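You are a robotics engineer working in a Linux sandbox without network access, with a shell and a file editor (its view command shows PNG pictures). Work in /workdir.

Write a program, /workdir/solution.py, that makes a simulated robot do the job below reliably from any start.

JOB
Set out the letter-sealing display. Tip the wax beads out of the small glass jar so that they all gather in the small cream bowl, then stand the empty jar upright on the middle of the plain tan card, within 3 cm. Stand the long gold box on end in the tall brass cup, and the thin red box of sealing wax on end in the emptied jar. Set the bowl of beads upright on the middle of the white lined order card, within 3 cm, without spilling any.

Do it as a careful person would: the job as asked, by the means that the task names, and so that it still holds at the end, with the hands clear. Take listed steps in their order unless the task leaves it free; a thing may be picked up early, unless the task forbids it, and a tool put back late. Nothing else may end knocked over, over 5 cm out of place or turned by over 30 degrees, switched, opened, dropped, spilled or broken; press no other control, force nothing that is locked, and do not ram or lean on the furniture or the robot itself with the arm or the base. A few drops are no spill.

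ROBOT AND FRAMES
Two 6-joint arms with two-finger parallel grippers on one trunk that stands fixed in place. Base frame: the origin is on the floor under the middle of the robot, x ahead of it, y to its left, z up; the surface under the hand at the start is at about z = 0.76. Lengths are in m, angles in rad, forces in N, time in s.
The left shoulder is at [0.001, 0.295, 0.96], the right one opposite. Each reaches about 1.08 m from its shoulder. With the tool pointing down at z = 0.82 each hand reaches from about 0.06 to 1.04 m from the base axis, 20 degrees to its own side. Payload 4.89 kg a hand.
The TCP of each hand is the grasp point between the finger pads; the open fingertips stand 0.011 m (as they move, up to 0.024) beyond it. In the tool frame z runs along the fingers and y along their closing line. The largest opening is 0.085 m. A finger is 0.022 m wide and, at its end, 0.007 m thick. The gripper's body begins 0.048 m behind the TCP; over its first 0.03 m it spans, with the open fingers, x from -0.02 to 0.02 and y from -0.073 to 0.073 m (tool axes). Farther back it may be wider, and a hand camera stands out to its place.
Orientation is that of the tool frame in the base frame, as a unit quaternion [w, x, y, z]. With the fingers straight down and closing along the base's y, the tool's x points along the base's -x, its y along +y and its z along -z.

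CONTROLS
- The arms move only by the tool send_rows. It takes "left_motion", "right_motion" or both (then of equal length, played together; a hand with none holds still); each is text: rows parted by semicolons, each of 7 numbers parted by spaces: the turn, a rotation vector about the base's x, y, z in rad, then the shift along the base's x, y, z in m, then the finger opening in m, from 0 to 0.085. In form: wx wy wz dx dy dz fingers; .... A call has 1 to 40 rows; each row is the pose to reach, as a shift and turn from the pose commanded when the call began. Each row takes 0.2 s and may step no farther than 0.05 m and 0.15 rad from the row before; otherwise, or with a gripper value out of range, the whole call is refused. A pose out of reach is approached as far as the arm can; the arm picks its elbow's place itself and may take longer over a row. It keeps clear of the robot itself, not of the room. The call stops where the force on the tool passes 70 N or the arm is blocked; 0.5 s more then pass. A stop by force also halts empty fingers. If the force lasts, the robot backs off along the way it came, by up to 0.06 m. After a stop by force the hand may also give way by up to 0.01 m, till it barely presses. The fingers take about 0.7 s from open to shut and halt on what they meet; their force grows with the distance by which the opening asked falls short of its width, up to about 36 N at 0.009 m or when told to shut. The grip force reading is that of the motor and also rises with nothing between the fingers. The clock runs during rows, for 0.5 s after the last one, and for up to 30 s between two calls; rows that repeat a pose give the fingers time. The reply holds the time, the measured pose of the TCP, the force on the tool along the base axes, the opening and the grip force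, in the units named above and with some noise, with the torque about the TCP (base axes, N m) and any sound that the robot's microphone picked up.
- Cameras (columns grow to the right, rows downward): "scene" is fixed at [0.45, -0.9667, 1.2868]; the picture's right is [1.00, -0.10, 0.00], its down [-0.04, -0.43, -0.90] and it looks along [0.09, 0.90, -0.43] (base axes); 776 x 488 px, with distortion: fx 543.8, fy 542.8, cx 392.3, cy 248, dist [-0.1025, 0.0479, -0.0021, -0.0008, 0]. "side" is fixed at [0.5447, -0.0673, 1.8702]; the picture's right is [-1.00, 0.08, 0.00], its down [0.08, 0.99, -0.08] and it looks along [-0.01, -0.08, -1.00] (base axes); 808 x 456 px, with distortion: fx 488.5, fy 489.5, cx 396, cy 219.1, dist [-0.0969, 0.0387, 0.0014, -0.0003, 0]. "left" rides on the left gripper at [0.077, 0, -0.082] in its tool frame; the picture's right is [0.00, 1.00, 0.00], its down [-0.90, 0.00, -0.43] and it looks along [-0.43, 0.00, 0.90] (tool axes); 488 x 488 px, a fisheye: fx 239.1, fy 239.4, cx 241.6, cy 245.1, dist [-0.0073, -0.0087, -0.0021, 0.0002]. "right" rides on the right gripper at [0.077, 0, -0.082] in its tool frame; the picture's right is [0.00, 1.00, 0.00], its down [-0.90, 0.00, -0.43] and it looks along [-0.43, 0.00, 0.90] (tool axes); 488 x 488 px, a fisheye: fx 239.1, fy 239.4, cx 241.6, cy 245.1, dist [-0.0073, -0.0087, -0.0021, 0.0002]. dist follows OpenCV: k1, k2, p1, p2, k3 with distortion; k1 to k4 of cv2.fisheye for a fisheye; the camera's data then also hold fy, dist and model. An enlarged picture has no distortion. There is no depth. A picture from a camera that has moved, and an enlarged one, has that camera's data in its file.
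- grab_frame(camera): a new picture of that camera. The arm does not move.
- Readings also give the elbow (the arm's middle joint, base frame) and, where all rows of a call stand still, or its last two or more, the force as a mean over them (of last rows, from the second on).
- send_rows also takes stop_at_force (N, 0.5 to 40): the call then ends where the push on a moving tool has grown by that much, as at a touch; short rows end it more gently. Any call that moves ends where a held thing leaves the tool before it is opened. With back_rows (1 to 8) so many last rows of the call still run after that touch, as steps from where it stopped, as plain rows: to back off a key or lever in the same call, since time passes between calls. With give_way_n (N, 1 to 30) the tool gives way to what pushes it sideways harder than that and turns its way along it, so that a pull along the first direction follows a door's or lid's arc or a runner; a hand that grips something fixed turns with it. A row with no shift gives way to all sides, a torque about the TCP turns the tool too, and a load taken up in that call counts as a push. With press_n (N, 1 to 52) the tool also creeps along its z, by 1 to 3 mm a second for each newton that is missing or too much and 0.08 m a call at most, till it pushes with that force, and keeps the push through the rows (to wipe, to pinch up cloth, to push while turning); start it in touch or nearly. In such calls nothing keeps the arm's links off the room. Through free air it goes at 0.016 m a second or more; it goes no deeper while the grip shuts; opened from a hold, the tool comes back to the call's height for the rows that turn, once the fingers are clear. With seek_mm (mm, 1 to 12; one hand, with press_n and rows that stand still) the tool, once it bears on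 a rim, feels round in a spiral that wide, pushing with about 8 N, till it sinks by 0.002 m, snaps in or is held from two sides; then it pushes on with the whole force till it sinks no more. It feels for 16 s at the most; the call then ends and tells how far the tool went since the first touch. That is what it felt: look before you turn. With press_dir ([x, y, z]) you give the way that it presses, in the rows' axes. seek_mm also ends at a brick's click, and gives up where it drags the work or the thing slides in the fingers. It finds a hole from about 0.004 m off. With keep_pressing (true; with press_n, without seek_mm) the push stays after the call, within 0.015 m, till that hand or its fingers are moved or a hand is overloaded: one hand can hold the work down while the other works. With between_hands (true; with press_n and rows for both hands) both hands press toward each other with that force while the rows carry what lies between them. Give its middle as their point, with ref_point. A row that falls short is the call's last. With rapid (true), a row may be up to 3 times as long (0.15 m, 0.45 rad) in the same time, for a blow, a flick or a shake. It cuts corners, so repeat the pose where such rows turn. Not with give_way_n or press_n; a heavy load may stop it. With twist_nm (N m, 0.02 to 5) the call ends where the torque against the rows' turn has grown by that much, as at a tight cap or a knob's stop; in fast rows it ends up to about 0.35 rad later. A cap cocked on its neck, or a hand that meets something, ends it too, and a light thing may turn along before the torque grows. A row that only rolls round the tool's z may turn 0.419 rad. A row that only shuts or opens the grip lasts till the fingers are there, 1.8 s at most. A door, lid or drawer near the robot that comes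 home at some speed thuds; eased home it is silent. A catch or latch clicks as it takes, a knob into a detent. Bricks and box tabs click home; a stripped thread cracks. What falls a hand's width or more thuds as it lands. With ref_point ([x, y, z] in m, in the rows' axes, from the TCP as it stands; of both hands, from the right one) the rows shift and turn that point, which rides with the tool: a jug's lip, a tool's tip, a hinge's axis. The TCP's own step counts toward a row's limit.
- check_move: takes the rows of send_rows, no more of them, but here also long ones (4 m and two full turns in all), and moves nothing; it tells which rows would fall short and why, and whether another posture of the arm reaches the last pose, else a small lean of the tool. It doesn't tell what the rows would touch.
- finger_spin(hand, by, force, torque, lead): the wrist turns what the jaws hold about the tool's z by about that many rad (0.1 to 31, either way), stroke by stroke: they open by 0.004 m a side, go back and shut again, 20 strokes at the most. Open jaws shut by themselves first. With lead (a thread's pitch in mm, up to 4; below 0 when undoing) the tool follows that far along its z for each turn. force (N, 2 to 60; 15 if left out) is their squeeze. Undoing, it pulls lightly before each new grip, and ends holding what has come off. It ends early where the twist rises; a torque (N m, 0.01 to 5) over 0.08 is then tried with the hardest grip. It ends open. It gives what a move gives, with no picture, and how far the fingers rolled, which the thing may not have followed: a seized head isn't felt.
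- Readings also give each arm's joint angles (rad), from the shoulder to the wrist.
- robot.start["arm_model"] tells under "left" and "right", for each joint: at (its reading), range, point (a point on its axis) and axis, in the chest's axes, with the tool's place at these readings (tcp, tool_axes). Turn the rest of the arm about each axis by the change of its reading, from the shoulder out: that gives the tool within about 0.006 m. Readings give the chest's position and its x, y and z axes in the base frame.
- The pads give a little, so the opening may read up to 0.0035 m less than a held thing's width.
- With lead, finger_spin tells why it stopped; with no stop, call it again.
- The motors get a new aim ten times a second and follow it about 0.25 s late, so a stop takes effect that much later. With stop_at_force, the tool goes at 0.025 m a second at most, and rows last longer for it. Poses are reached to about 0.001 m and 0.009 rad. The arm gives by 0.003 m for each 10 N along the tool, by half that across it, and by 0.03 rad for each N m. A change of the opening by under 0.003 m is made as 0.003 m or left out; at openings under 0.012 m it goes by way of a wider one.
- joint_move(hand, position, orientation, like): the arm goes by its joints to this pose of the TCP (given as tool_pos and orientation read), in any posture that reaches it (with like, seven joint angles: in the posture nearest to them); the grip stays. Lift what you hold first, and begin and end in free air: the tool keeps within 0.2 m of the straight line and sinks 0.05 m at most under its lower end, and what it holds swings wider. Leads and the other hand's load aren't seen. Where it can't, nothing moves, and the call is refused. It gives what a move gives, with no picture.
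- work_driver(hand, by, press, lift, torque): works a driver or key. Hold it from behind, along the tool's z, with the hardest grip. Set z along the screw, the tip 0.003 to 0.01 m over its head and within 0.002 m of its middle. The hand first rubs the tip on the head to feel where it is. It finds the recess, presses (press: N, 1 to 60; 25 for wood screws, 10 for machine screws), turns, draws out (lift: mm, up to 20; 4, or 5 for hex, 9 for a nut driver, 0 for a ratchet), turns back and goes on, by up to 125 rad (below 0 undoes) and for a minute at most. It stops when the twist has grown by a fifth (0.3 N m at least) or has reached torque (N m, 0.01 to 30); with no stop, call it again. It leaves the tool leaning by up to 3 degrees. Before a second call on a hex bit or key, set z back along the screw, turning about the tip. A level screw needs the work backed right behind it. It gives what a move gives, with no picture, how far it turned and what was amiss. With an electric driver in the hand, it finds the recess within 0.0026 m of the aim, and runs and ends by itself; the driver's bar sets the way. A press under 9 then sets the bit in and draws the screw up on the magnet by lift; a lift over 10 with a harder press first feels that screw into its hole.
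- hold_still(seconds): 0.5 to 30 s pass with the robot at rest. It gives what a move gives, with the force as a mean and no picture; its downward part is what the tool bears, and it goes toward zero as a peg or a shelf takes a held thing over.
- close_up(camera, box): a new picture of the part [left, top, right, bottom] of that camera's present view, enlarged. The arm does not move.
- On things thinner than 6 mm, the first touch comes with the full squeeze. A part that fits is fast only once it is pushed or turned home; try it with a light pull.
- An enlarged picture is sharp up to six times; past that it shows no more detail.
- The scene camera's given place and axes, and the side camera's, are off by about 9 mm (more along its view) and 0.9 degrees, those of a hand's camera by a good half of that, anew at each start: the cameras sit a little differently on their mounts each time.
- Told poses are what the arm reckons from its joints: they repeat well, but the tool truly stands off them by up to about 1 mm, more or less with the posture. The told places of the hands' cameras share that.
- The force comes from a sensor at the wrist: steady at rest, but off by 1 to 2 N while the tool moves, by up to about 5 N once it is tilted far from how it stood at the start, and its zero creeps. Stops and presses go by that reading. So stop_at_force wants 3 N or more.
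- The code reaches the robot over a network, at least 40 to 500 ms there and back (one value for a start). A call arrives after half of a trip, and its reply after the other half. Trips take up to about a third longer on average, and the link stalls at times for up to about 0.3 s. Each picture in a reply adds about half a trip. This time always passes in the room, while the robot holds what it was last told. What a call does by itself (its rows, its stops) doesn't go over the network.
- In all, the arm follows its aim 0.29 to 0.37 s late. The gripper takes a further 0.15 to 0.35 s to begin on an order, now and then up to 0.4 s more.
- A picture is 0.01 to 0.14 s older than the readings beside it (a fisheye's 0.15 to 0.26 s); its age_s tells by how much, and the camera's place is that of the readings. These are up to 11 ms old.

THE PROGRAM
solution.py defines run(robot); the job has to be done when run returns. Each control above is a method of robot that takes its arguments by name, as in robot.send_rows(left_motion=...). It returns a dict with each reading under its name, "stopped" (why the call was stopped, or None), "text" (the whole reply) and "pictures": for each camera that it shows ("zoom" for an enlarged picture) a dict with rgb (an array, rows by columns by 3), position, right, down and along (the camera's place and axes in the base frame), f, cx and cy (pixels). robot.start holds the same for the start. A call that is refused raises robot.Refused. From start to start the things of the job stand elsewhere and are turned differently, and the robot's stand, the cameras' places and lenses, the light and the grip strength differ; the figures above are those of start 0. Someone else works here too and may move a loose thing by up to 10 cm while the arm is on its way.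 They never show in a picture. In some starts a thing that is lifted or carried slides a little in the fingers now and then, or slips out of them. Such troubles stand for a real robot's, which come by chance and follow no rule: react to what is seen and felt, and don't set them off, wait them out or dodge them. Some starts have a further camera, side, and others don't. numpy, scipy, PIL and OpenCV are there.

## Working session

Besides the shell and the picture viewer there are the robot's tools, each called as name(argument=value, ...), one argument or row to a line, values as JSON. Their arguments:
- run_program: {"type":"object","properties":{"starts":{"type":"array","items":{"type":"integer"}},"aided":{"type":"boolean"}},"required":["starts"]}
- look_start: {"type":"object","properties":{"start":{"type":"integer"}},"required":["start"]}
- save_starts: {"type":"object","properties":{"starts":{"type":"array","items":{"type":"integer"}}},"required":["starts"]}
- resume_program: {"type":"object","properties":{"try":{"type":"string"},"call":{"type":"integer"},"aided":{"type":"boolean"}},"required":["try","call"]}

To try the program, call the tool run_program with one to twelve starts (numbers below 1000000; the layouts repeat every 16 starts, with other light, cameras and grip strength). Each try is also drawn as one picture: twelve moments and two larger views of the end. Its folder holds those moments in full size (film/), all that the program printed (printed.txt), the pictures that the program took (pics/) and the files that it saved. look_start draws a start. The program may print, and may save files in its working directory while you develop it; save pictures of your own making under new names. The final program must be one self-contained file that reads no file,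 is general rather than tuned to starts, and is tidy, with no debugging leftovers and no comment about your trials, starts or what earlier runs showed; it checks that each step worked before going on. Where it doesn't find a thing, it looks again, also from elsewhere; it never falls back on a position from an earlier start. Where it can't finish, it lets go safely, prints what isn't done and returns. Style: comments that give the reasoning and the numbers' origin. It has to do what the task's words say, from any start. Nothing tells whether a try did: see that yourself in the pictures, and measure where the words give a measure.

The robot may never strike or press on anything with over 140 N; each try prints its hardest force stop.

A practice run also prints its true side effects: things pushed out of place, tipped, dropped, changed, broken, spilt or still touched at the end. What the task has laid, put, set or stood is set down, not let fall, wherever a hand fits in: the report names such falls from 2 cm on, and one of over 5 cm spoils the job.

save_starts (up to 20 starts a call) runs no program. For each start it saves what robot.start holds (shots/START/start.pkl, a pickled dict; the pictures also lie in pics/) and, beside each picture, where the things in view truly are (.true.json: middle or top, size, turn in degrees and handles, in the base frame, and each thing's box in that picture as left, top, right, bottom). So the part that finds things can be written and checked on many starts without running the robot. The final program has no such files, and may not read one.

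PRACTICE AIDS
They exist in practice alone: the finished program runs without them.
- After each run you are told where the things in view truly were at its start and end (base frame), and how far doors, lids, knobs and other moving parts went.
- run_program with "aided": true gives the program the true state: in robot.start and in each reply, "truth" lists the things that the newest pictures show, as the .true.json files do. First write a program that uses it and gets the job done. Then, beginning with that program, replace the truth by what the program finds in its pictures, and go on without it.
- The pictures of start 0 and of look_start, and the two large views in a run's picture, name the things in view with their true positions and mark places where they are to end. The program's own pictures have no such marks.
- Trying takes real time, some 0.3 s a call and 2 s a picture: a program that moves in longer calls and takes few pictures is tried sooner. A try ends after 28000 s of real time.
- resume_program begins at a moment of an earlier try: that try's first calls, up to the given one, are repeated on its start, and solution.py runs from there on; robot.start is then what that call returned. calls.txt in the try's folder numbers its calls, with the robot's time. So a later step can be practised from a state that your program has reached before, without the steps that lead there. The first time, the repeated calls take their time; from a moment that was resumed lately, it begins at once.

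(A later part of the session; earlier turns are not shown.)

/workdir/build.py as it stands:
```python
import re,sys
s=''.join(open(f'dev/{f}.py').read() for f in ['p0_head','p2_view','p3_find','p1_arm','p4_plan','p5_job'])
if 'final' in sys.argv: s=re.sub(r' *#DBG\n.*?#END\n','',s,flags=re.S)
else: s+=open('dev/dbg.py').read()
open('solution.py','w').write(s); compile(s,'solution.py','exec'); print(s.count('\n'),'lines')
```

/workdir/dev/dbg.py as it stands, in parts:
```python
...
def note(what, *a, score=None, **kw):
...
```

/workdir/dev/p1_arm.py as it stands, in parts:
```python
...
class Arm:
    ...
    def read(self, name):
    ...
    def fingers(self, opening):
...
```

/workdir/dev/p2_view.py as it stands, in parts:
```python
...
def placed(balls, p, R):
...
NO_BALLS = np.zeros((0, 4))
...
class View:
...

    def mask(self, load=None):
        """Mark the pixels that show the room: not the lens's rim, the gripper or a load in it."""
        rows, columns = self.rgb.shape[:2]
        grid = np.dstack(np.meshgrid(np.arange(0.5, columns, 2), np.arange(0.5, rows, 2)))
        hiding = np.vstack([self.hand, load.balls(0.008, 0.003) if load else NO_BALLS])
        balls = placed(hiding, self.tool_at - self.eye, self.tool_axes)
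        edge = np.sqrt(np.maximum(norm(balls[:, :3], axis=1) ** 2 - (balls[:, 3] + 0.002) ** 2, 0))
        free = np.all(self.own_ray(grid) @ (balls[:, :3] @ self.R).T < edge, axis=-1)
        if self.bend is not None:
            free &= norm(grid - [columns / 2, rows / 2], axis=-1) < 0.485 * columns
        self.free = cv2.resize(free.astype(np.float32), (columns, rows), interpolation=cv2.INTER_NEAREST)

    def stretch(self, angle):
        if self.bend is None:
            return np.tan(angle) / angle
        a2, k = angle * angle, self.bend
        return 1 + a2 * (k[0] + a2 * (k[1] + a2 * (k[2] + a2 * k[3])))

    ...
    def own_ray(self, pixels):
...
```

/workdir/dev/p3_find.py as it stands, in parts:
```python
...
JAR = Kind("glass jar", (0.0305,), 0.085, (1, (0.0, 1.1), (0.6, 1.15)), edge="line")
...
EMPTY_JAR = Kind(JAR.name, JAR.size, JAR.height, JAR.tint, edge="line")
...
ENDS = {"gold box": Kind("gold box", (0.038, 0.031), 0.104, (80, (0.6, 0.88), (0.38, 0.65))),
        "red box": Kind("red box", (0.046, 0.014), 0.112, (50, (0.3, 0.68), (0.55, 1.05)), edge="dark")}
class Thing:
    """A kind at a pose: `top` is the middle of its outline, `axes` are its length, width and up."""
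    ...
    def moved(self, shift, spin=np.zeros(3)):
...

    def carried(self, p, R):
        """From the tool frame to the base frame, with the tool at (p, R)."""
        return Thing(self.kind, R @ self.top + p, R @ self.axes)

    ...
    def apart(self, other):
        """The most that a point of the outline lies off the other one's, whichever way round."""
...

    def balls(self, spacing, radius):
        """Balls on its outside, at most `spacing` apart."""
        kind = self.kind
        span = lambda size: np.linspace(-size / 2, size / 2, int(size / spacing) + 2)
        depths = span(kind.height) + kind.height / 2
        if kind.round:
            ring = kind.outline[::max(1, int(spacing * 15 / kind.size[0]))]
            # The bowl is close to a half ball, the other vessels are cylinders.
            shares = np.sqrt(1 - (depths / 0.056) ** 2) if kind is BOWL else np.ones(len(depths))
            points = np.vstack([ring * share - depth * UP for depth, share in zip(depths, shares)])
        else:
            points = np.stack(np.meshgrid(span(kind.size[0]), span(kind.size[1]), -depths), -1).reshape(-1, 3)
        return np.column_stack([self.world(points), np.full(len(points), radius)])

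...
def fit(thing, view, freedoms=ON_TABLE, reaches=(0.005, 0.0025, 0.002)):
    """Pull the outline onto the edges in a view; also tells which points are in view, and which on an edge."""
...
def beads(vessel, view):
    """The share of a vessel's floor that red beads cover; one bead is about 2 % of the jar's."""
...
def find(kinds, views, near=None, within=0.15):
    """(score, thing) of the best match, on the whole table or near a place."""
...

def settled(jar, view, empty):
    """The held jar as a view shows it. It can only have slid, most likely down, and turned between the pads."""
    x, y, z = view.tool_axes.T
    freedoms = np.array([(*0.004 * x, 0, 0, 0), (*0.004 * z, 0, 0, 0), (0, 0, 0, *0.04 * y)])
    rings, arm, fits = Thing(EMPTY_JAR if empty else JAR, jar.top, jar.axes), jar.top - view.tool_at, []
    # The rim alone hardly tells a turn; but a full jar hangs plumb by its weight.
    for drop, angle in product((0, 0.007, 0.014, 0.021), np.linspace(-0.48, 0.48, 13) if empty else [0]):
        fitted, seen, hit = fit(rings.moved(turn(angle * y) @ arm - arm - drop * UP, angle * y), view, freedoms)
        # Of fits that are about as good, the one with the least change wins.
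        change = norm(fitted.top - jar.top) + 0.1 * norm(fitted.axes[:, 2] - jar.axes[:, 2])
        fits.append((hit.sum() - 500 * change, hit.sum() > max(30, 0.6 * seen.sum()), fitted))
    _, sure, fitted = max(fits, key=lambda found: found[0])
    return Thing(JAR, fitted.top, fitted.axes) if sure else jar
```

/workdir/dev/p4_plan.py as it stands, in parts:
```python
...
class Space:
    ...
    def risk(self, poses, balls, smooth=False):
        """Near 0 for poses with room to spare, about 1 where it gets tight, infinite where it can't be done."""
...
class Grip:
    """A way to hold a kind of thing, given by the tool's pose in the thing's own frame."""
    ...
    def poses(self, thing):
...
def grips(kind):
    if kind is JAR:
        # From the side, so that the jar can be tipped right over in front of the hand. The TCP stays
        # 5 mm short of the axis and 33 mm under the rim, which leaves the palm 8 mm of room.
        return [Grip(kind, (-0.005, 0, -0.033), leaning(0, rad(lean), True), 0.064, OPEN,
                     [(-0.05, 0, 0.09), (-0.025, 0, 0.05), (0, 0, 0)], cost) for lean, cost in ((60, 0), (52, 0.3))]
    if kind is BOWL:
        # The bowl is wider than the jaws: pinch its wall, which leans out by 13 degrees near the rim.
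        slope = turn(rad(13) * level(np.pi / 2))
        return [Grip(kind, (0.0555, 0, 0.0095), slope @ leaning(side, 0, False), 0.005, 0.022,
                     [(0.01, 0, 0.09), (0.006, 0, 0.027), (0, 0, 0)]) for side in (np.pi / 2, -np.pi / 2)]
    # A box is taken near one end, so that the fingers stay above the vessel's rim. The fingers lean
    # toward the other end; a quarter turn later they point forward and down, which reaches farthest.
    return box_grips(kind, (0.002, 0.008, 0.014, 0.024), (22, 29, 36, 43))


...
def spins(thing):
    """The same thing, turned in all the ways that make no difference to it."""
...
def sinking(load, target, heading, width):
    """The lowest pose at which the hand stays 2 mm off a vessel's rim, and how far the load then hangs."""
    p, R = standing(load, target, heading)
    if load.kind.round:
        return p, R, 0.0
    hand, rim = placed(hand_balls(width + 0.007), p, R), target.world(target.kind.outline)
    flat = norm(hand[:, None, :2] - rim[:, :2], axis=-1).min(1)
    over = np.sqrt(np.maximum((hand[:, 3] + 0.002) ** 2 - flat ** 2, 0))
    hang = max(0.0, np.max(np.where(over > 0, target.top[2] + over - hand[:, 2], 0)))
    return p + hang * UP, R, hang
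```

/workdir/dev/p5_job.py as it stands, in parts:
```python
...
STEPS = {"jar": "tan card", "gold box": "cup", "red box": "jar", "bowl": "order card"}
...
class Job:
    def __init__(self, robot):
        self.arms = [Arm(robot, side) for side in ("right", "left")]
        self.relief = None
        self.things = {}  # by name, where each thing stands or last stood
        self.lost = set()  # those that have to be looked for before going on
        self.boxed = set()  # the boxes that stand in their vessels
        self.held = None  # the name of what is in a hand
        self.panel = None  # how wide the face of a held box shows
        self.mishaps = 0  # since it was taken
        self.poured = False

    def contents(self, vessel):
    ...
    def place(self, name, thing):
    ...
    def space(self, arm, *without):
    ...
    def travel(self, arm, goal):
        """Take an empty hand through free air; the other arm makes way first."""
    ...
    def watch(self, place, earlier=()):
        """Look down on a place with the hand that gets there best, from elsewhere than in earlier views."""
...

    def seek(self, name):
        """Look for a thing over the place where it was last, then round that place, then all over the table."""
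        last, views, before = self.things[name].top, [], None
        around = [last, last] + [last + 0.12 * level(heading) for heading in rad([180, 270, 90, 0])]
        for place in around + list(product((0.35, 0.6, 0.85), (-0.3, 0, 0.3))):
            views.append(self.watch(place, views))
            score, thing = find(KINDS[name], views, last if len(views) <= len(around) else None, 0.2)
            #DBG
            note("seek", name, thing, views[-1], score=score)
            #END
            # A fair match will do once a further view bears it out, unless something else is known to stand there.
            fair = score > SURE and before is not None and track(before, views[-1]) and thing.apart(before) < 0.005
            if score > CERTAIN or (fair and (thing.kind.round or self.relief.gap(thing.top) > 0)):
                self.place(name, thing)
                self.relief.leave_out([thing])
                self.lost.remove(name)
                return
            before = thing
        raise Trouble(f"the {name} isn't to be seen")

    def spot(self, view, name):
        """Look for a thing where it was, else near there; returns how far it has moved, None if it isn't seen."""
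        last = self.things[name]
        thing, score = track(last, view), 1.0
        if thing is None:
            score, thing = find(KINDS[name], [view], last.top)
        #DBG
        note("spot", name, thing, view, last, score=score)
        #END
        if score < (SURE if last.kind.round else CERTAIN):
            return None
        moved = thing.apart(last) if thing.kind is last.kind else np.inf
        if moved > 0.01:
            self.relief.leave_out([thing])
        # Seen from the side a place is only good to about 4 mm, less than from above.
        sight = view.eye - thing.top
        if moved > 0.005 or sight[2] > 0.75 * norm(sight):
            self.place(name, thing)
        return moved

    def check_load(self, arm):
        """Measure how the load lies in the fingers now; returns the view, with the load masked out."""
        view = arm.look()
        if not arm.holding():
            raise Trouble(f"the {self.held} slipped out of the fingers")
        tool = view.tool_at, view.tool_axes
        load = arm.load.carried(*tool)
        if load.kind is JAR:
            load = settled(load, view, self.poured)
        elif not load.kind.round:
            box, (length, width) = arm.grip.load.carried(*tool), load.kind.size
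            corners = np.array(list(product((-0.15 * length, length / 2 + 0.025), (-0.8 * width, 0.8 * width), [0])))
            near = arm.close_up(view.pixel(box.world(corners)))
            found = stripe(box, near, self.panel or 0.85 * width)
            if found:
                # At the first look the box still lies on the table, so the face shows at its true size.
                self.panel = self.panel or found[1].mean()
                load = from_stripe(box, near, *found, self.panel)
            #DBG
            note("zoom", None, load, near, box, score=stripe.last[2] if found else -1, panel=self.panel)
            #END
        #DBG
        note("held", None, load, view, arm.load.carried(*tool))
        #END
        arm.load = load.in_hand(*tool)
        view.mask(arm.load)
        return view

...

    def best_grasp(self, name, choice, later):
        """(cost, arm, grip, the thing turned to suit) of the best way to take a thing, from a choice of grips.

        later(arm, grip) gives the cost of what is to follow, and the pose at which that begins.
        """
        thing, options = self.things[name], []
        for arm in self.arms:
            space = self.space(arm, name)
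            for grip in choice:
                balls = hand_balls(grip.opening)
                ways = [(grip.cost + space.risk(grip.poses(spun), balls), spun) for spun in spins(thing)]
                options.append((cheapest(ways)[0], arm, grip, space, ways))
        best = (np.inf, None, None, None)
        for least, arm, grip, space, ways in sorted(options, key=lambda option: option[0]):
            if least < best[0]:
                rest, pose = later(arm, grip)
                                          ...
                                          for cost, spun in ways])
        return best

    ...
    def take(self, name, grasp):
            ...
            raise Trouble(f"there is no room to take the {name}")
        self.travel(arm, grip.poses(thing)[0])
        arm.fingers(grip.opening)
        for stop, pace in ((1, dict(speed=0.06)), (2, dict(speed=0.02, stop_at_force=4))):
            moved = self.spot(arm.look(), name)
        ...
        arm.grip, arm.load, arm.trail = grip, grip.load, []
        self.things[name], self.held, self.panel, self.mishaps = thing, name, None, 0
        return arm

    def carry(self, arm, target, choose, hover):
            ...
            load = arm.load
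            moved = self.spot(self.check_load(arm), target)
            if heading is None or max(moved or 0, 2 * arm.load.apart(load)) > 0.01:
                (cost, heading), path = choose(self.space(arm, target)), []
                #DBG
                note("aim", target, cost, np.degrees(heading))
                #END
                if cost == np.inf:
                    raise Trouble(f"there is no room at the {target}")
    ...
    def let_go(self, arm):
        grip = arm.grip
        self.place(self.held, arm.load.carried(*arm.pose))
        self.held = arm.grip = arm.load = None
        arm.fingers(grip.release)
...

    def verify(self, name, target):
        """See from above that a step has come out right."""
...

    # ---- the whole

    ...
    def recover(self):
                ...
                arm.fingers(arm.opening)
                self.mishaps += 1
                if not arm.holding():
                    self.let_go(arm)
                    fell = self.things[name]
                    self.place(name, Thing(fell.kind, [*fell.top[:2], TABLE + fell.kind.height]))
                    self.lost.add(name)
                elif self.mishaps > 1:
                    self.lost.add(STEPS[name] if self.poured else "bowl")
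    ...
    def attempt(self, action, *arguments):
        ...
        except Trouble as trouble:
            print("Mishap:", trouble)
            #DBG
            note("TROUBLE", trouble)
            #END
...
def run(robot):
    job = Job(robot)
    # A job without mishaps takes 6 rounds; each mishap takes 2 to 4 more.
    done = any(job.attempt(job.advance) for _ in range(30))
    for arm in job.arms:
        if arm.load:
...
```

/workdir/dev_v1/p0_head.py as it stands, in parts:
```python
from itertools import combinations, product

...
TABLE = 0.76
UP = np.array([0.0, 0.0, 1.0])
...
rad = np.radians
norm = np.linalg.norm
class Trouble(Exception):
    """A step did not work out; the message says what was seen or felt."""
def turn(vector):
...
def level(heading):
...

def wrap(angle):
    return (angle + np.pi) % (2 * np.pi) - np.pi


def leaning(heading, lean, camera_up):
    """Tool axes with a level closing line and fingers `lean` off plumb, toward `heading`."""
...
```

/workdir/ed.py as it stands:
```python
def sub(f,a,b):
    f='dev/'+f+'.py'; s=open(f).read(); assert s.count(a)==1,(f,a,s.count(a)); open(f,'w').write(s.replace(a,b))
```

```bash
cd /workdir; grep -hE "held.* d[1-9][0-9]\.|held.* d[6-9]\." runs/01[34]*/log.txt | cut -c1-150; sed -n '/grasp red/,/end red/p' runs/014_start11/log.txt | cut -c1-150
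```

```text
#130 t254 held gold box [ 0.9506 -0.033   1.0394] err[8.6 -13.0 -11.6] tilt 57/56 d21.5 turn 2.2
#134 t260 held gold box [ 0.9823 -0.0522  1.0339] err[-0.7 0.8 -1.1] tilt 80/81 d17.6 turn 3.3
#91 t157 held glass jar [0.3448 0.2298 0.8355] err[0.8 0.8 -4.5] tilt 41/45 d6.5 turn 0.5
#161 t304 held red box [0.7943 0.1219 0.8722] err[-0.7 0.9 -0.8] tilt 12/13 d25.9 turn 12.2
#73 t145 held glass jar [ 0.4004 -0.2194  0.8056] err[-1.6 0.6 -1.4] tilt 0/2 d17.3 turn 0.6
#144 t269 grasp red box cost 2.50 right head -0 lean 29 open 0.028 [0.7716 0.12   0.8097]
#149 t289 spot red box [0.8106 0.1222 0.783 ] err[-1.4 0.2 0.0] tilt 0 s1.00
#152 t293 spot red box [0.8105 0.122  0.783 ] err[-1.5 0.0 0.0] tilt 0 s1.00
#154 t298 width 0.0140 43.7
#157 t299 zoom  s1.19 panel 9.64
#157 t299 held red box [0.8109 0.1219 0.7829] err[-1.1 0.9 -0.1] tilt 1/1 d0.6 turn 0.6
#161 t304 zoom  s1.09 panel 9.64
#161 t304 held red box [0.7943 0.1219 0.8722] err[-0.7 0.9 -0.8] tilt 12/13 d25.9 turn 12.2
#161 t304 spot jar [ 0.6959 -0.1009  0.8025] err[195.9 -130.9 -0.5] tilt 0 s0.00
#161 t304 aim jar 0.2434 288.0000
#165 t309 zoom  s1.25 panel 9.64
#165 t309 held red box [0.6841 0.0847 0.9496] err[-1.9 1.7 -0.4] tilt 40/40 d0.7 turn 0.4
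#165 t309 spot jar [0.5001 0.0302 0.8046] err[0.1 0.2 1.6] tilt 0 s1.00
#169 t313 zoom  s1.44 panel 9.64
#169 t313 held red box [0.5879 0.056  0.9655] err[-2.1 1.0 -0.5] tilt 66/66 d0.1 turn 0.1
#169 t313 spot jar [0.499  0.0297 0.8046] err[-1.0 -0.3 1.6] tilt 0 s1.00
#173 t317 zoom  s1.53 panel 9.64
#173 t317 held red box [0.4982 0.03   0.9211] err[-0.8 2.0 0.1] tilt 89/89 d0.1 turn 0.3
#173 t317 spot jar [0.4987 0.0289 0.8046] err[-1.3 -1.1 1.6] tilt 0 s1.00
#174 t318 hang 0.0002
#176 t328 STOP send_rows stopped in row 12 (right hand): the force on the tool changed by as much as
#176 t328 down -0.0015 [-0.6 -0.1  1.4] [ 0.06 -0.03  0.06]
#178 t329 low red box [0.4989 0.0298 0.8191] err[-1.1 1.8 0.1] tilt 90
#183 t339 spot jar [0.4982 0.0298 0.8046] err[-1.8 -0.2 1.6] tilt 0 s1.00
#183 t339 end red box NONE s1.00
```

```bash
cd /workdir; python - <<'EOF'
from ed import sub
sub('p0_head','''def wrap(angle):
    return (angle + np.pi) % (2 * np.pi) - np.pi


''','')
sub('p2_view','''    def mask(self, load=None):
        """Mark the pixels that show the room: not the lens's rim, the gripper or a load in it."""
        rows, columns = self.rgb.shape[:2]
        grid = np.dstack(np.meshgrid(np.arange(0.5, columns, 2), np.arange(0.5, rows, 2)))
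        hiding = np.vstack([self.hand, load.balls(0.008, 0.003) if load else NO_BALLS])
        balls = placed(hiding, self.tool_at - self.eye, self.tool_axes)
''','''    def mask(self, things=()):
        """Mark the pixels that are of use: not those of the lens's rim, the gripper or these things."""
        rows, columns = self.rgb.shape[:2]
        grid = np.dstack(np.meshgrid(np.arange(0.5, columns, 2), np.arange(0.5, rows, 2)))
        hiding = [placed(self.hand, self.tool_at, self.tool_axes)] + [thing.balls(0.008, 0.003) for thing in things]
        balls = np.vstack(hiding) - [*self.eye, 0]
''')
sub('p3_find','''def settled(jar, view, empty):
    """The held jar as a view shows it. It can only have slid, most likely down, and turned between the pads."""
    x, y, z = view.tool_axes.T
    freedoms = np.array([(*0.004 * x, 0, 0, 0), (*0.004 * z, 0, 0, 0), (0, 0, 0, *0.04 * y)])
    rings, arm, fits = Thing(EMPTY_JAR if empty else JAR, jar.top, jar.axes), jar.top - view.tool_at, []
    # The rim alone hardly tells a turn; but a full jar hangs plumb by its weight.
    for drop, angle in product((0, 0.007, 0.014, 0.021), np.linspace(-0.48, 0.48, 13) if empty else [0]):
        fitted, seen, hit = fit(rings.moved(turn(angle * y) @ arm - arm - drop * UP, angle * y), view, freedoms)
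        # Of fits that are about as good, the one with the least change wins.
        change = norm(fitted.top - jar.top) + 0.1 * norm(fitted.axes[:, 2] - jar.axes[:, 2])
        fits.append((hit.sum() - 500 * change, hit.sum() > max(30, 0.6 * seen.sum()), fitted))
    _, sure, fitted = max(fits, key=lambda found: found[0])
    return Thing(JAR, fitted.top, fitted.axes) if sure else jar''','''def settled(vessel, view, empty):
    """A held vessel as a view shows it. It can only have slid, most likely down, and turned between the pads."""
    x, y, z = view.tool_axes.T
    freedoms = np.array([(*0.004 * x, 0, 0, 0), (*0.004 * z, 0, 0, 0), (0, 0, 0, *0.04 * y)])
    rings, arm, fits = Thing(EMPTY_JAR, vessel.top, vessel.axes) if empty else vessel, vessel.top - view.tool_at, []
    # The rim alone hardly tells a turn; but a full vessel hangs plumb by its weight.
    for drop, angle in product((0, 0.007, 0.014, 0.021), np.linspace(-0.48, 0.48, 13) if empty else [0]):
        fitted, seen, hit = fit(rings.moved(turn(angle * y) @ arm - arm - drop * UP, angle * y), view, freedoms)
        # Of fits that are about as good, the one with the least change wins.
        change = norm(fitted.top - vessel.top) + 0.1 * norm(fitted.axes[:, 2] - vessel.axes[:, 2])
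        fits.append((hit.sum() - 500 * change, hit.sum() > max(30, 0.6 * seen.sum()), fitted))
    _, sure, fitted = max(fits, key=lambda found: found[0])
    return Thing(vessel.kind, fitted.top, fitted.axes) if sure else vessel''')
sub('p4_plan','''        # The bowl is wider than the jaws: pinch its wall, which leans out by 13 degrees near the rim.
        slope = turn(rad(13) * level(np.pi / 2))
        return [Grip(kind, (0.0555, 0, 0.0095), slope @ leaning(side, 0, False), 0.005, 0.022,
                     [(0.01, 0, 0.09), (0.006, 0, 0.027), (0, 0, 0)]) for side in (np.pi / 2, -np.pi / 2)]''',
'''        # The bowl is wider than the jaws: pinch its wall. That leans out by 13 degrees and is straight
        # for 28 mm under the rim; the tips take 25 mm of it, which is still well above the beads.
        slope = turn(rad(13) * level(np.pi / 2))
        return [Grip(kind, (0.053, 0, -0.001), slope @ leaning(side, 0, False), 0.005, 0.022,
                     [(0.0125, 0, 0.1), (0.0085, 0, 0.0375), (0, 0, 0)]) for side in (np.pi / 2, -np.pi / 2)]''')
sub('p5_job','''        if load.kind is JAR:
            load = settled(load, view, self.poured)
        elif not load.kind.round:
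''','''        if load.kind.round:
            load = settled(load, view, empty=self.held == "jar" and self.poured and not self.contents("jar"))
        else:
''')
sub('p5_job','view.mask(arm.load)','view.mask([load])')
EOF
grep -n "wrap(" dev/p*.py; grep -n "NO_BALLS" dev/p*.py
```

```text
dev/p2_view.py:27:NO_BALLS = np.zeros((0, 4))
dev/p4_plan.py:73:        load = arm.load.balls(0.025, 0.002) if arm.load else NO_BALLS
```

```bash
cd /workdir; python - <<'EOF'
from ed import sub
s=open('dev/p2_view.py').read()
a=s.index("    def mask(self, things=()):"); b=s.index("    def stretch(self")
s=s[:a]+'''    def mask(self):
        """Mark the pixels that show the room: not the lens's rim or the gripper."""
        rows, columns = self.rgb.shape[:2]
        off_middle = np.hypot(*np.meshgrid(np.arange(columns) - columns / 2, np.arange(rows) - rows / 2))
        self.free = np.float32(off_middle < (np.inf if self.bend is None else 0.485 * columns))
        self.hide(placed(self.hand, self.tool_at, self.tool_axes))

    def hide(self, balls):
        """Leave out the pixels that show these balls, and 2 mm around them."""
        rows, columns = self.free.shape
        rays = self.own_ray(np.dstack(np.meshgrid(np.arange(0.5, columns, 2), np.arange(0.5, rows, 2))))
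        middles = (balls[:, :3] - self.eye) @ self.R
        edge = np.sqrt(np.maximum(norm(middles, axis=1) ** 2 - (balls[:, 3] + 0.002) ** 2, 0))
        free = np.float32(np.all(rays @ middles.T < edge, axis=-1))
        self.free *= cv2.resize(free, (columns, rows), interpolation=cv2.INTER_NEAREST)

'''+s[b:]
s=s.replace('''NO_BALLS = np.zeros((0, 4))


''','')
open('dev/p2_view.py','w').write(s)
sub('p4_plan','arm.load.balls(0.025, 0.002) if arm.load else NO_BALLS','arm.load.balls(0.025, 0.002) if arm.load else np.zeros((0, 4))')
sub('p3_find','def balls(self, spacing, radius):','def balls(self, spacing=0.008, radius=0.003):')
sub('p5_job','view.mask([load])','view.hide(load.balls())')
sub('p5_job','''        self.mishaps = 0  # since it was taken
''','''        self.stops = 0  # how often the hand was stopped since it took that
        self.missed = []  # the places and openings of grasps that have failed since the last good one
        self.mishaps = Counter()
''')
sub('p0_head','from itertools','from collections import Counter\nfrom itertools')
sub('p5_job','''    def seek(self, name):''','''    def uncover(self, view, name):
        """Where its vessel hides a card, no outline is to be expected."""
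        for vessel, card in STEPS.items():
            if card == name and vessel not in (*ENDS, *self.lost, self.held):
                view.hide(self.things[vessel].balls())

    def seek(self, name):''')
sub('p5_job','''            views.append(self.watch(place, views))
            score''','''            views.append(self.watch(place, views))
            self.uncover(views[-1], name)
            score''')
sub('p5_job','''        last = self.things[name]
        thing, score''','''        last = self.things[name]
        self.uncover(view, name)
        thing, score''')
sub('p5_job','''                ways = [(grip.cost + space.risk(grip.poses(spun), balls), spun) for spun in spins(thing)]
''','''                ways = [(grip.cost + space.risk(grip.poses(spun), balls) + self.doubt(grip, spun), spun)
                        for spun in spins(thing)]
''')
sub('p5_job','''    def best_grasp(self''','''    def doubt(self, grip, thing):
        """A cost for coming in at about the same place and with about the same opening as a grasp that failed."""
        return sum(1.5 * np.exp(-norm(grip.poses(thing)[0][0] - p) / 0.02 - abs(grip.opening - opening) / 0.003)
                   for p, opening in self.missed)

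    def best_grasp(self''')
sub('p5_job','''        self.travel(arm, grip.poses(thing)[0])
        arm.fingers(grip.opening)
''','''        self.missed.append((grip.poses(thing)[0][0], grip.opening))
        self.travel(arm, grip.poses(thing)[0])
        arm.fingers(grip.opening)
''')
sub('p5_job','''        self.things[name], self.held, self.panel, self.mishaps = thing, name, None, 0
''','''        self.things[name], self.held, self.panel, self.stops, self.missed = thing, name, None, 0, []
''')
sub('p5_job','''            moved = self.spot(self.check_load(arm), target)
            if heading is None or''','''            moved = self.spot(self.check_load(arm), target)
            # A slide of 13 mm leaves half of the bite; just off the table, a fresh grasp is soon had.
            if load.kind.round and arm.load.apart(arm.grip.load) > 0.013 and (
                    arm.load.carried(*arm.pose).apart(self.things[self.held]) < 0.03):
                self.lost.add(self.held)
                raise Trouble(f"the {self.held} has slid in the fingers")
            if heading is None or''')
sub('p5_job','''        grip = arm.grip
        self.place(self.held, arm.load.carried(*arm.pose))
        self.held''','''        grip, thing = arm.grip, arm.load.carried(*arm.pose)
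        self.place(self.held, thing.grounded() if thing.kind.round else thing)
        self.held''')
sub('p5_job','''                    fell = self.things[name]
                    self.place(name, Thing(fell.kind, [*fell.top[:2], TABLE + fell.kind.height]))
''','''                    self.place(name, self.things[name].grounded())
''')
sub('p5_job','''                self.mishaps += 1
''','''                self.stops += 1
''')
sub('p5_job','elif self.mishaps > 1:','elif self.stops > 1:')
sub('p3_find','''    def carried(self, p, R):''','''    def grounded(self):
        """The same thing, let down on the table."""
        middle = self.top - self.kind.height / 2 * self.axes[:, 2]
        yaw = np.arctan2(-self.axes[0, 1], self.axes[1, 1])
        return Thing(self.kind, [*middle[:2], TABLE + self.kind.height], turn(yaw * UP))

    def carried(self, p, R):''')
s=open('dev/p5_job.py').read()
a=s.index("    def verify(self"); b=s.index("    # ---- the whole")
s=s[:a]+'''    def missing(self, view, vessel, other):
        """Which of the two a view doesn't show in place: a vessel, or else the box in it or the card under it."""
        if self.spot(view, vessel) is None:
            return vessel
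        if other in ENDS:
            score, _ = find([ENDS[other]], [view], self.things[vessel].top, 0.03)
            #DBG
            note("end", other, None, view, score=score)
            #END
            return other if score < 0.4 else None
        #DBG
        note("beads", vessel, beads(self.things[vessel], view))
        #END
        if vessel == "jar" and not self.contents(vessel) and beads(self.things[vessel], view) > 0.008:
            self.poured = False
        return other if self.spot(view, other) is None else None

    def verify(self, name, target):
        """See from above that a step has come out right; what one view doesn't show, two more may."""
        vessel, other = (target, name) if name in ENDS else (name, target)
        views = []
        for _ in range(3):
            views.append(self.watch(self.things[vessel].top, views))
            missing = self.missing(views[-1], vessel, other)
            if missing is None:
                return
        self.boxed.discard(missing)
        self.lost.add(missing)

'''+s[b:]
open('dev/p5_job.py','w').write(s)
sub('p5_job','''            print("Mishap:", trouble)
''','''            print("Mishap:", trouble)
            self.mishaps[str(trouble)] += 1
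''')
sub('p5_job','''    # A job without mishaps takes 6 rounds; each mishap takes 2 to 4 more.
    done = any(job.attempt(job.advance) for _ in range(30))
''','''    # A job without mishaps takes 6 rounds; each mishap takes 2 to 4 more. One that keeps coming back ends it.
    for _ in range(40):
        done = job.attempt(job.advance)
        if done or max(job.mishaps.values(), default=0) >= 4:
            break
''')
EOF
python build.py; cp -r dev bak/03
```

```text
1642 lines
```

run_program(
  starts=[96,97,98,99,100,103,106,110],
  aided=true,
)

```text
start 96: the program ran to its end; ended at 472 s after 246 calls; force stops 0; side effects: none; picture: runs/017_start96/film.png
truly, at the start (base frame, m): wax bead jar middle [0.408, -0.303, 0.802], turned 60.0 degrees; small bowl middle [0.336, -0.167, 0.784], turned 77.0 degrees; kraft card middle [0.55, 0.03, 0.76], turned -93.0 degrees; gold sticker box middle [0.867, 0.083, 0.775], turned -92.0 degrees; brass cup top [1.024, -0.077, 0.764], turned -90.0 degrees; sealing wax box middle [0.887, -0.027, 0.783], turned 7.0 degrees; bead jar top [0.408, -0.303, 0.764], turned 60.0 degrees; order card middle [0.75, -0.205, 0.76], turned -88.0 degrees; sticker pack middle [0.546, 0.245, 0.817], turned -90.0 degrees; sticker pack middle [0.574, 0.25, 0.819], turned -90.0 degrees; sticker pack middle [0.632, 0.232, 0.825], turned -90.0 degrees; sticker pack middle [0.588, 0.255, 0.821], turned -90.0 degrees; sticker pack middle [0.616, 0.248, 0.817], turned -90.0 degrees; sticker pack middle [0.602, 0.263, 0.817], turned -90.0 degrees; sticker pack middle [0.659, 0.234, 0.822], turned -90.0 degrees; sticker pack middle [0.645, 0.245, 0.819], turned -90.0 degrees
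truly, at the end (base frame, m): wax bead jar middle [0.551, 0.028, 0.803], turned 71.0 degrees; small bowl middle [0.75, -0.206, 0.785], turned 31.0 degrees; kraft card middle [0.55, 0.03, 0.76], turned -93.0 degrees; gold sticker box middle [1.029, -0.078, 0.814], turned 103.0 degrees; brass cup top [1.022, -0.078, 0.764], turned -90.0 degrees; sealing wax box middle [0.552, 0.025, 0.819], turned 30.0 degrees; bead jar top [0.551, 0.028, 0.765], turned 71.0 degrees; order card middle [0.75, -0.205, 0.76], turned -88.0 degrees; wrapping cloth middle [0.389, -0.581, 0.76], its own corners [[0.233, -0.422, 0.761], [0.231, -0.725, 0.761], [0.535, -0.733, 0.761], [0.537, -0.431, 0.761]], 100% lying open
truly, parts that move: postal scale tare button slides from 0 (shut) to 2 (open) mm: -0 at the start, -0 to -0 on the way, -0 at the end; wrapping drawer slides from 0 (shut) to 300 (open) mm: 0 at the start, 0 to 0 on the way, 0 at the end; stamp frame slides from 0 (shut) to 14 (open) mm: -0 at the start, -0 to -0 on the way, -0 at the end

start 97: the program ran to its end; ended at 488 s after 248 calls; force stops 0; side effects: none; picture: runs/017_start97/film.png
truly, at the start (base frame, m): wax bead jar middle [0.372, -0.21, 0.802], turned 49.0 degrees; small bowl middle [0.371, 0.079, 0.784], turned 124.0 degrees; kraft card middle [0.5, 0.08, 0.76], turned -93.0 degrees; gold sticker box middle [0.817, 0.133, 0.775], turned -92.0 degrees; brass cup top [0.974, -0.027, 0.764], turned -90.0 degrees; sealing wax box middle [0.812, 0.172, 0.783], turned -90.0 degrees; bead jar top [0.372, -0.21, 0.764], turned 49.0 degrees; order card middle [0.7, -0.155, 0.76], turned -88.0 degrees; sticker pack middle [0.582, 0.282, 0.825], turned -90.0 degrees;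 sticker pack middle [0.524, 0.3, 0.819], turned -90.0 degrees; sticker pack middle [0.538, 0.305, 0.821], turned -90.0 degrees; sticker pack middle [0.496, 0.295, 0.817], turned -90.0 degrees; sticker pack middle [0.566, 0.298, 0.817], turned -90.0 degrees; sticker pack middle [0.609, 0.284, 0.822], turned -90.0 degrees; sticker pack middle [0.595, 0.295, 0.819], turned -90.0 degrees; sticker pack middle [0.552, 0.313, 0.817], turned -90.0 degrees
truly, at the end (base frame, m): wax bead jar middle [0.501, 0.078, 0.803], turned 35.0 degrees; small bowl middle [0.7, -0.157, 0.785], turned 88.0 degrees; kraft card middle [0.5, 0.08, 0.76], turned -93.0 degrees; gold sticker box middle [0.978, -0.026, 0.814], turned 90.0 degrees; brass cup top [0.974, -0.027, 0.764], turned -90.0 degrees; sealing wax box middle [0.499, 0.076, 0.819], turned 162.0 degrees; bead jar top [0.501, 0.078, 0.765], turned 35.0 degrees; order card middle [0.7, -0.155, 0.76], turned -88.0 degrees; wrapping cloth middle [0.339, -0.531, 0.76], its own corners [[0.183, -0.372, 0.761], [0.181, -0.675, 0.761], [0.485, -0.683, 0.761], [0.487, -0.381, 0.761]], 100% lying open; postal scale tare button middle [0.529, -0.605, 0.779], slid to -0.0 (shut 0.0, open 0.002); sticker pack middle [0.496, 0.295, 0.817], turned -90.0 degrees; sticker pack middle [0.524, 0.3, 0.819], turned -90.0 degrees; sticker pack middle [0.538, 0.305, 0.821], turned -90.0 degrees; sticker pack middle [0.552, 0.313, 0.817], turned -90.0 degrees
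truly, parts that move: stamp frame slides from 0 (shut) to 14 (open) mm: -0 at the start, -0 to -0 on the way, -0 at the end; postal scale tare button slides from 0 (shut) to 2 (open) mm: -0 at the start, -0 to -0 on the way, -0 at the end

start 98: the program ran to its end; ended at 487 s after 242 calls; force stops 0; side effects: none; picture: runs/017_start98/film.png
truly, at the start (base frame, m): wax bead jar middle [0.375, -0.347, 0.802], turned -123.0 degrees; small bowl middle [0.337, -0.056, 0.784], turned -24.0 degrees; kraft card middle [0.5, 0.03, 0.76], turned -93.0 degrees; gold sticker box middle [0.817, 0.083, 0.775], turned -92.0 degrees; brass cup top [0.974, -0.077, 0.764], turned -90.0 degrees; sealing wax box middle [0.812, 0.122, 0.783], turned -90.0 degrees; bead jar top [0.375, -0.347, 0.764], turned -123.0 degrees; order card middle [0.7, -0.205, 0.76], turned -88.0 degrees; sticker pack middle [0.496, 0.245, 0.817], turned -90.0 degrees; sticker pack middle [0.524, 0.25, 0.819], turned -90.0 degrees; sticker pack middle [0.582, 0.232, 0.825], turned -90.0 degrees; sticker pack middle [0.538, 0.255, 0.821], turned -90.0 degrees; sticker pack middle [0.566, 0.248, 0.817], turned -90.0 degrees; sticker pack middle [0.552, 0.263, 0.817], turned -90.0 degrees; sticker pack middle [0.609, 0.234, 0.822], turned -90.0 degrees; sticker pack middle [0.595, 0.245, 0.819], turned -90.0 degrees
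truly, at the end (base frame, m): wax bead jar middle [0.501, 0.031, 0.803], turned -135.0 degrees; small bowl middle [0.7, -0.204, 0.785], turned -72.0 degrees; kraft card middle [0.5, 0.03, 0.76], turned -93.0 degrees; gold sticker box middle [0.981, -0.076, 0.814], turned 90.0 degrees; brass cup top [0.972, -0.077, 0.764], turned -91.0 degrees; sealing wax box middle [0.501, 0.031, 0.819], turned 162.0 degrees; bead jar top [0.501, 0.031, 0.765], turned -135.0 degrees; order card middle [0.7, -0.205, 0.76], turned -88.0 degrees; wrapping cloth middle [0.339, -0.581, 0.76], its own corners [[0.183, -0.422, 0.761], [0.181, -0.725, 0.761], [0.485, -0.733, 0.761], [0.487, -0.431, 0.761]], 100% lying open; postal scale tare button middle [0.529, -0.655, 0.779], slid to -0.0 (shut 0.0, open 0.002)
truly, parts that move: stamp frame slides from 0 (shut) to 14 (open) mm: -0 at the start, -0 to -0 on the way, -0 at the end; postal scale tare button slides from 0 (shut) to 2 (open) mm: -0 at the start, -0 to -0 on the way, -0 at the end; top pink notebook cover turns from 0 (shut) to 180 (open) degrees: -0 at the start, -0 to -0 on the way, -0 at the end

start 99: the program ran to its end; ended at 477 s after 226 calls; force stops 0; side effects: none; picture: runs/017_start99/film.png
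truly, at the start (base frame, m): wax bead jar middle [0.398, -0.371, 0.802], turned -176.0 degrees; small bowl middle [0.376, -0.196, 0.784], turned -156.0 degrees; kraft card middle [0.55, -0.02, 0.76], turned -93.0 degrees; gold sticker box middle [0.87, -0.053, 0.775], turned 6.0 degrees; brass cup top [1.024, -0.127, 0.764], turned -90.0 degrees; sealing wax box middle [0.862, 0.072, 0.783], turned -90.0 degrees; bead jar top [0.398, -0.371, 0.764], turned -176.0 degrees; order card middle [0.75, -0.255, 0.76], turned -88.0 degrees; sticker pack middle [0.632, 0.182, 0.825], turned -90.0 degrees; sticker pack middle [0.546, 0.195, 0.817], turned -90.0 degrees; sticker pack middle [0.574, 0.2, 0.819], turned -90.0 degrees; sticker pack middle [0.588, 0.205, 0.821], turned -90.0 degrees; sticker pack middle [0.659, 0.184, 0.822], turned -90.0 degrees; sticker pack middle [0.616, 0.198, 0.817], turned -90.0 degrees; sticker pack middle [0.645, 0.195, 0.819], turned -90.0 degrees; sticker pack middle [0.602, 0.213, 0.817], turned -90.0 degrees
truly, at the end (base frame, m): wax bead jar middle [0.551, -0.02, 0.803], turned -164.0 degrees; small bowl middle [0.749, -0.255, 0.785], turned 158.0 degrees; kraft card middle [0.55, -0.02, 0.76], turned -93.0 degrees; gold sticker box middle [1.031, -0.128, 0.814], turned 104.0 degrees; brass cup top [1.022, -0.129, 0.764], turned -88.0 degrees; sealing wax box middle [0.553, -0.021, 0.819], turned -150.0 degrees; bead jar top [0.551, -0.02, 0.765], turned -164.0 degrees; order card middle [0.75, -0.255, 0.76], turned -88.0 degrees; wrapping cloth middle [0.389, -0.631, 0.76], its own corners [[0.233, -0.472, 0.761], [0.231, -0.775, 0.761], [0.535, -0.783, 0.761], [0.537, -0.481, 0.761]], 100% lying open
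truly, parts that move: stamp frame slides from 0 (shut) to 14 (open) mm: -0 at the start, -0 to -0 on the way, -0 at the end; postal scale tare button slides from 0 (shut) to 2 (open) mm: -0 at the start, -0 to -0 on the way, -0 at the end; top pink notebook cover turns from 0 (shut) to 180 (open) degrees: -0 at the start, -0 to -0 on the way, -0 at the end; bottom pink notebook cover turns from 0 (shut) to 180 (open) degrees: -0 at the start, -0 to -0 on the way, -0 at the end

start 100: the program ran to its end; ended at 711 s after 360 calls; force stops 0; side effects: brass cup tipped; brass cup was pushed out of place; picture: runs/017_start100/film.png
truly, at the start (base frame, m): wax bead jar middle [0.332, -0.214, 0.802], turned -44.0 degrees; small bowl middle [0.315, -0.095, 0.784], turned 96.0 degrees; kraft card middle [0.5, 0.08, 0.76], turned -93.0 degrees; gold sticker box middle [0.817, 0.133, 0.775], turned -92.0 degrees; brass cup top [0.974, -0.027, 0.764], turned -90.0 degrees; sealing wax box middle [0.812, 0.172, 0.783], turned -90.0 degrees; bead jar top [0.332, -0.214, 0.764], turned -44.0 degrees; order card middle [0.7, -0.155, 0.76], turned -88.0 degrees; backing card middle [0.54, -0.31, 0.761], turned -92.0 degrees; small print middle [0.694, -0.32, 0.761], its own corners [[0.625, -0.278, 0.76], [0.628, -0.367, 0.76], [0.763, -0.363, 0.76], [0.76, -0.273, 0.76]], 100% lying open; ink pad middle [0.54, -0.18, 0.768], turned -90.0 degrees; sticker pack middle [0.582, 0.282, 0.825], turned -90.0 degrees; sticker pack middle [0.609, 0.284, 0.822], turned -90.0 degrees; paste pot lid middle [0.77, -0.45, 0.787], turned -90.0 degrees; sticker pack middle [0.538, 0.305, 0.821], turned -90.0 degrees; sticker pack middle [0.524, 0.3, 0.819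], turned -90.0 degrees
truly, at the end (base frame, m): wax bead jar middle [0.5, 0.081, 0.803], turned -26.0 degrees; small bowl middle [0.375, -0.109, 0.784], turned 94.0 degrees; kraft card middle [0.5, 0.08, 0.76], turned -93.0 degrees; gold sticker box middle [0.846, -0.073, 0.784], turned 55.0 degrees; brass cup top [0.89, -0.098, 0.803], turned -125.0 degrees; sealing wax box middle [0.829, 0.202, 0.783], turned -90.0 degrees; bead jar top [0.5, 0.081, 0.765], turned -26.0 degrees; order card middle [0.7, -0.155, 0.76], turned -88.0 degrees; wrapping cloth middle [0.339, -0.531, 0.76], its own corners [[0.183, -0.372, 0.761], [0.181, -0.675, 0.761], [0.485, -0.683, 0.761], [0.487, -0.381, 0.761]], 100% lying open; postal scale tare button middle [0.529, -0.605, 0.779], slid to -0.0 (shut 0.0, open 0.002); sticker pack middle [0.496, 0.295, 0.817], turned -90.0 degrees; sticker pack middle [0.524, 0.3, 0.819], turned -90.0 degrees; sticker pack middle [0.538, 0.305, 0.821], turned -90.0 degrees; sticker pack middle [0.552, 0.313, 0.817], turned -90.0 degrees
truly, parts that move: stamp frame slides from 0 (shut) to 14 (open) mm: -0 at the start, -0 to -0 on the way, -0 at the end; postal scale tare button slides from 0 (shut) to 2 (open) mm: -0 at the start, -0 to -0 on the way, -0 at the end
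Mishap: the cup isn't to be seen
Mishap: the cup isn't to be seen
Mishap: the cup isn't to be seen
Mishap: the cup isn't to be seen
Not done: red box to jar, bowl to order card, finding the cup

start 103: the program ran to its end; ended at 448 s after 240 calls; force stops 0; side effects: none; picture: runs/017_start103/film.png
truly, at the start (base frame, m): wax bead jar middle [0.284, -0.266, 0.802], turned -153.0 degrees; small bowl middle [0.363, 0.016, 0.784], turned -97.0 degrees; kraft card middle [0.5, 0.08, 0.76], turned -93.0 degrees; gold sticker box middle [0.817, 0.133, 0.775], turned -92.0 degrees; brass cup top [0.974, -0.027, 0.764], turned -90.0 degrees; sealing wax box middle [0.812, 0.172, 0.783], turned -90.0 degrees; bead jar top [0.284, -0.266, 0.764], turned -153.0 degrees; order card middle [0.7, -0.155, 0.76], turned -88.0 degrees; sticker pack middle [0.582, 0.282, 0.825], turned -90.0 degrees; ink pad middle [0.54, -0.18, 0.768], turned -90.0 degrees; sticker pack middle [0.538, 0.305, 0.821], turned -90.0 degrees; sticker pack middle [0.524, 0.3, 0.819], turned -90.0 degrees; sticker pack middle [0.609, 0.284, 0.822], turned -90.0 degrees; sticker pack middle [0.496, 0.295, 0.817], turned -90.0 degrees; sticker pack middle [0.566, 0.298, 0.817], turned -90.0 degrees; sticker pack middle [0.595, 0.295, 0.819], turned -90.0 degrees
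truly, at the end (base frame, m): wax bead jar middle [0.5, 0.081, 0.803], turned 146.0 degrees; small bowl middle [0.7, -0.155, 0.785], turned -122.0 degrees; kraft card middle [0.5, 0.08, 0.76], turned -93.0 degrees; gold sticker box middle [0.982, -0.026, 0.814], turned 89.0 degrees; brass cup top [0.973, -0.027, 0.764], turned -90.0 degrees; sealing wax box middle [0.501, 0.08, 0.819], turned 174.0 degrees; bead jar top [0.5, 0.081, 0.765], turned 146.0 degrees; order card middle [0.7, -0.155, 0.76], turned -88.0 degrees; wrapping cloth middle [0.339, -0.531, 0.76], its own corners [[0.183, -0.372, 0.761], [0.181, -0.675, 0.761], [0.485, -0.683, 0.761], [0.487, -0.381, 0.761]], 100% lying open; postal scale tare button middle [0.529, -0.605, 0.779], slid to -0.0 (shut 0.0, open 0.002); sticker pack middle [0.496, 0.295, 0.817], turned -90.0 degrees; sticker pack middle [0.524, 0.3, 0.819], turned -90.0 degrees; sticker pack middle [0.538, 0.305, 0.821], turned -90.0 degrees; sticker pack middle [0.552, 0.313, 0.817], turned -90.0 degrees
truly, parts that move: stamp frame slides from 0 (shut) to 14 (open) mm: -0 at the start, -0 to -0 on the way, -0 at the end; postal scale tare button slides from 0 (shut) to 2 (open) mm: -0 at the start, -0 to -0 on the way, -0 at the end

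start 106: the program ran to its end; ended at 383 s after 223 calls; force stops 0; side effects: none; picture: runs/017_start106/film.png
truly, at the start (base frame, m): wax bead jar middle [0.308, -0.352, 0.802], turned -57.0 degrees; small bowl middle [0.456, -0.149, 0.784], turned -84.0 degrees; kraft card middle [0.55, -0.02, 0.76], turned -93.0 degrees; gold sticker box middle [0.866, -0.015, 0.775], turned -2.0 degrees; brass cup top [1.024, -0.127, 0.764], turned -90.0 degrees; sealing wax box middle [0.862, 0.072, 0.783], turned -90.0 degrees; bead jar top [0.308, -0.352, 0.764], turned -57.0 degrees; order card middle [0.75, -0.255, 0.76], turned -88.0 degrees; sticker pack middle [0.632, 0.182, 0.825], turned -90.0 degrees; sticker pack middle [0.546, 0.195, 0.817], turned -90.0 degrees; sticker pack middle [0.574, 0.2, 0.819], turned -90.0 degrees; sticker pack middle [0.588, 0.205, 0.821], turned -90.0 degrees; sticker pack middle [0.616, 0.198, 0.817], turned -90.0 degrees; sticker pack middle [0.659, 0.184, 0.822], turned -90.0 degrees; sticker pack middle [0.645, 0.195, 0.819], turned -90.0 degrees; sticker pack middle [0.602, 0.213, 0.817], turned -90.0 degrees
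truly, at the end (base frame, m): wax bead jar middle [0.551, -0.021, 0.803], turned -59.0 degrees; small bowl middle [0.75, -0.255, 0.785], turned -82.0 degrees; kraft card middle [0.55, -0.02, 0.76], turned -93.0 degrees; gold sticker box middle [1.033, -0.132, 0.814], turned 79.0 degrees; brass cup top [1.022, -0.128, 0.764], turned -89.0 degrees; sealing wax box middle [0.553, -0.021, 0.819], turned -149.0 degrees; bead jar top [0.551, -0.021, 0.765], turned -59.0 degrees; order card middle [0.75, -0.255, 0.76], turned -88.0 degrees; wrapping cloth middle [0.389, -0.631, 0.76], its own corners [[0.233, -0.472, 0.761], [0.231, -0.775, 0.761], [0.535, -0.783, 0.761], [0.537, -0.481, 0.761]], 100% lying open
truly, parts that move: stamp frame slides from 0 (shut) to 14 (open) mm: -0 at the start, -0 to -0 on the way, -0 at the end; postal scale tare button slides from 0 (shut) to 2 (open) mm: -0 at the start, -0 to -0 on the way, -0 at the end; top pink notebook cover turns from 0 (shut) to 180 (open) degrees: -0 at the start, -0 to -0 on the way, -0 at the end

start 110: the program ran to its end; ended at 425 s after 238 calls; force stops 0; side effects: none; picture: runs/017_start110/film.png
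truly, at the start (base frame, m): wax bead jar middle [0.468, -0.075, 0.802], turned 6.0 degrees; small bowl middle [0.341, -0.002, 0.784], turned -25.0 degrees; kraft card middle [0.55, 0.13, 0.76], turned -93.0 degrees; gold sticker box middle [0.859, 0.02, 0.775], turned -179.0 degrees; brass cup top [0.951, -0.032, 0.764], turned 179.0 degrees; sealing wax box middle [0.862, 0.222, 0.783], turned -90.0 degrees; bead jar top [0.468, -0.075, 0.764], turned 6.0 degrees; order card middle [0.75, -0.105, 0.76], turned -88.0 degrees; sticker pack middle [0.632, 0.332, 0.825], turned -90.0 degrees; sticker pack middle [0.574, 0.35, 0.819], turned -90.0 degrees; sticker pack middle [0.546, 0.345, 0.817], turned -90.0 degrees; sticker pack middle [0.588, 0.355, 0.821], turned -90.0 degrees; sticker pack middle [0.659, 0.334, 0.822], turned -90.0 degrees; sticker pack middle [0.616, 0.348, 0.817], turned -90.0 degrees; sticker pack middle [0.645, 0.345, 0.819], turned -90.0 degrees; sticker pack middle [0.602, 0.363, 0.817], turned -90.0 degrees
truly, at the end (base frame, m): wax bead jar middle [0.552, 0.127, 0.803], turned -74.0 degrees; small bowl middle [0.751, -0.104, 0.785], turned -74.0 degrees; kraft card middle [0.55, 0.13, 0.76], turned -93.0 degrees; gold sticker box middle [0.957, -0.039, 0.814], turned 44.0 degrees; brass cup top [0.95, -0.031, 0.764], turned 179.0 degrees; sealing wax box middle [0.554, 0.127, 0.819], turned -158.0 degrees; bead jar top [0.552, 0.127, 0.765], turned -74.0 degrees; order card middle [0.75, -0.105, 0.76], turned -88.0 degrees; wrapping cloth middle [0.389, -0.481, 0.76], its own corners [[0.233, -0.322, 0.761], [0.231, -0.625, 0.761], [0.535, -0.633, 0.761], [0.537, -0.331, 0.761]], 100% lying open; sticker pack middle [0.546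, 0.345, 0.817], turned -90.0 degrees; sticker pack middle [0.574, 0.35, 0.819], turned -90.0 degrees; postal scale tare button middle [0.579, -0.555, 0.779], slid to -0.0 (shut 0.0, open 0.002); sticker pack middle [0.588, 0.355, 0.821], turned -90.0 degrees; sticker pack middle [0.602, 0.363, 0.817], turned -90.0 degrees
truly, parts that move: wrapping drawer slides from 0 (shut) to 300 (open) mm: 0 at the start, 0 to 0 on the way, 0 at the end; stamp frame slides from 0 (shut) to 14 (open) mm: -0 at the start, -0 to -0 on the way, -0 at the end; postal scale tare button slides from 0 (shut) to 2 (open) mm: -0 at the start, -0 to -0 on the way, -0 at the end; tape drawer slides from 0 (shut) to 300 (open) mm: 0 at the start, 0 to 0 on the way, 0 at the end
```

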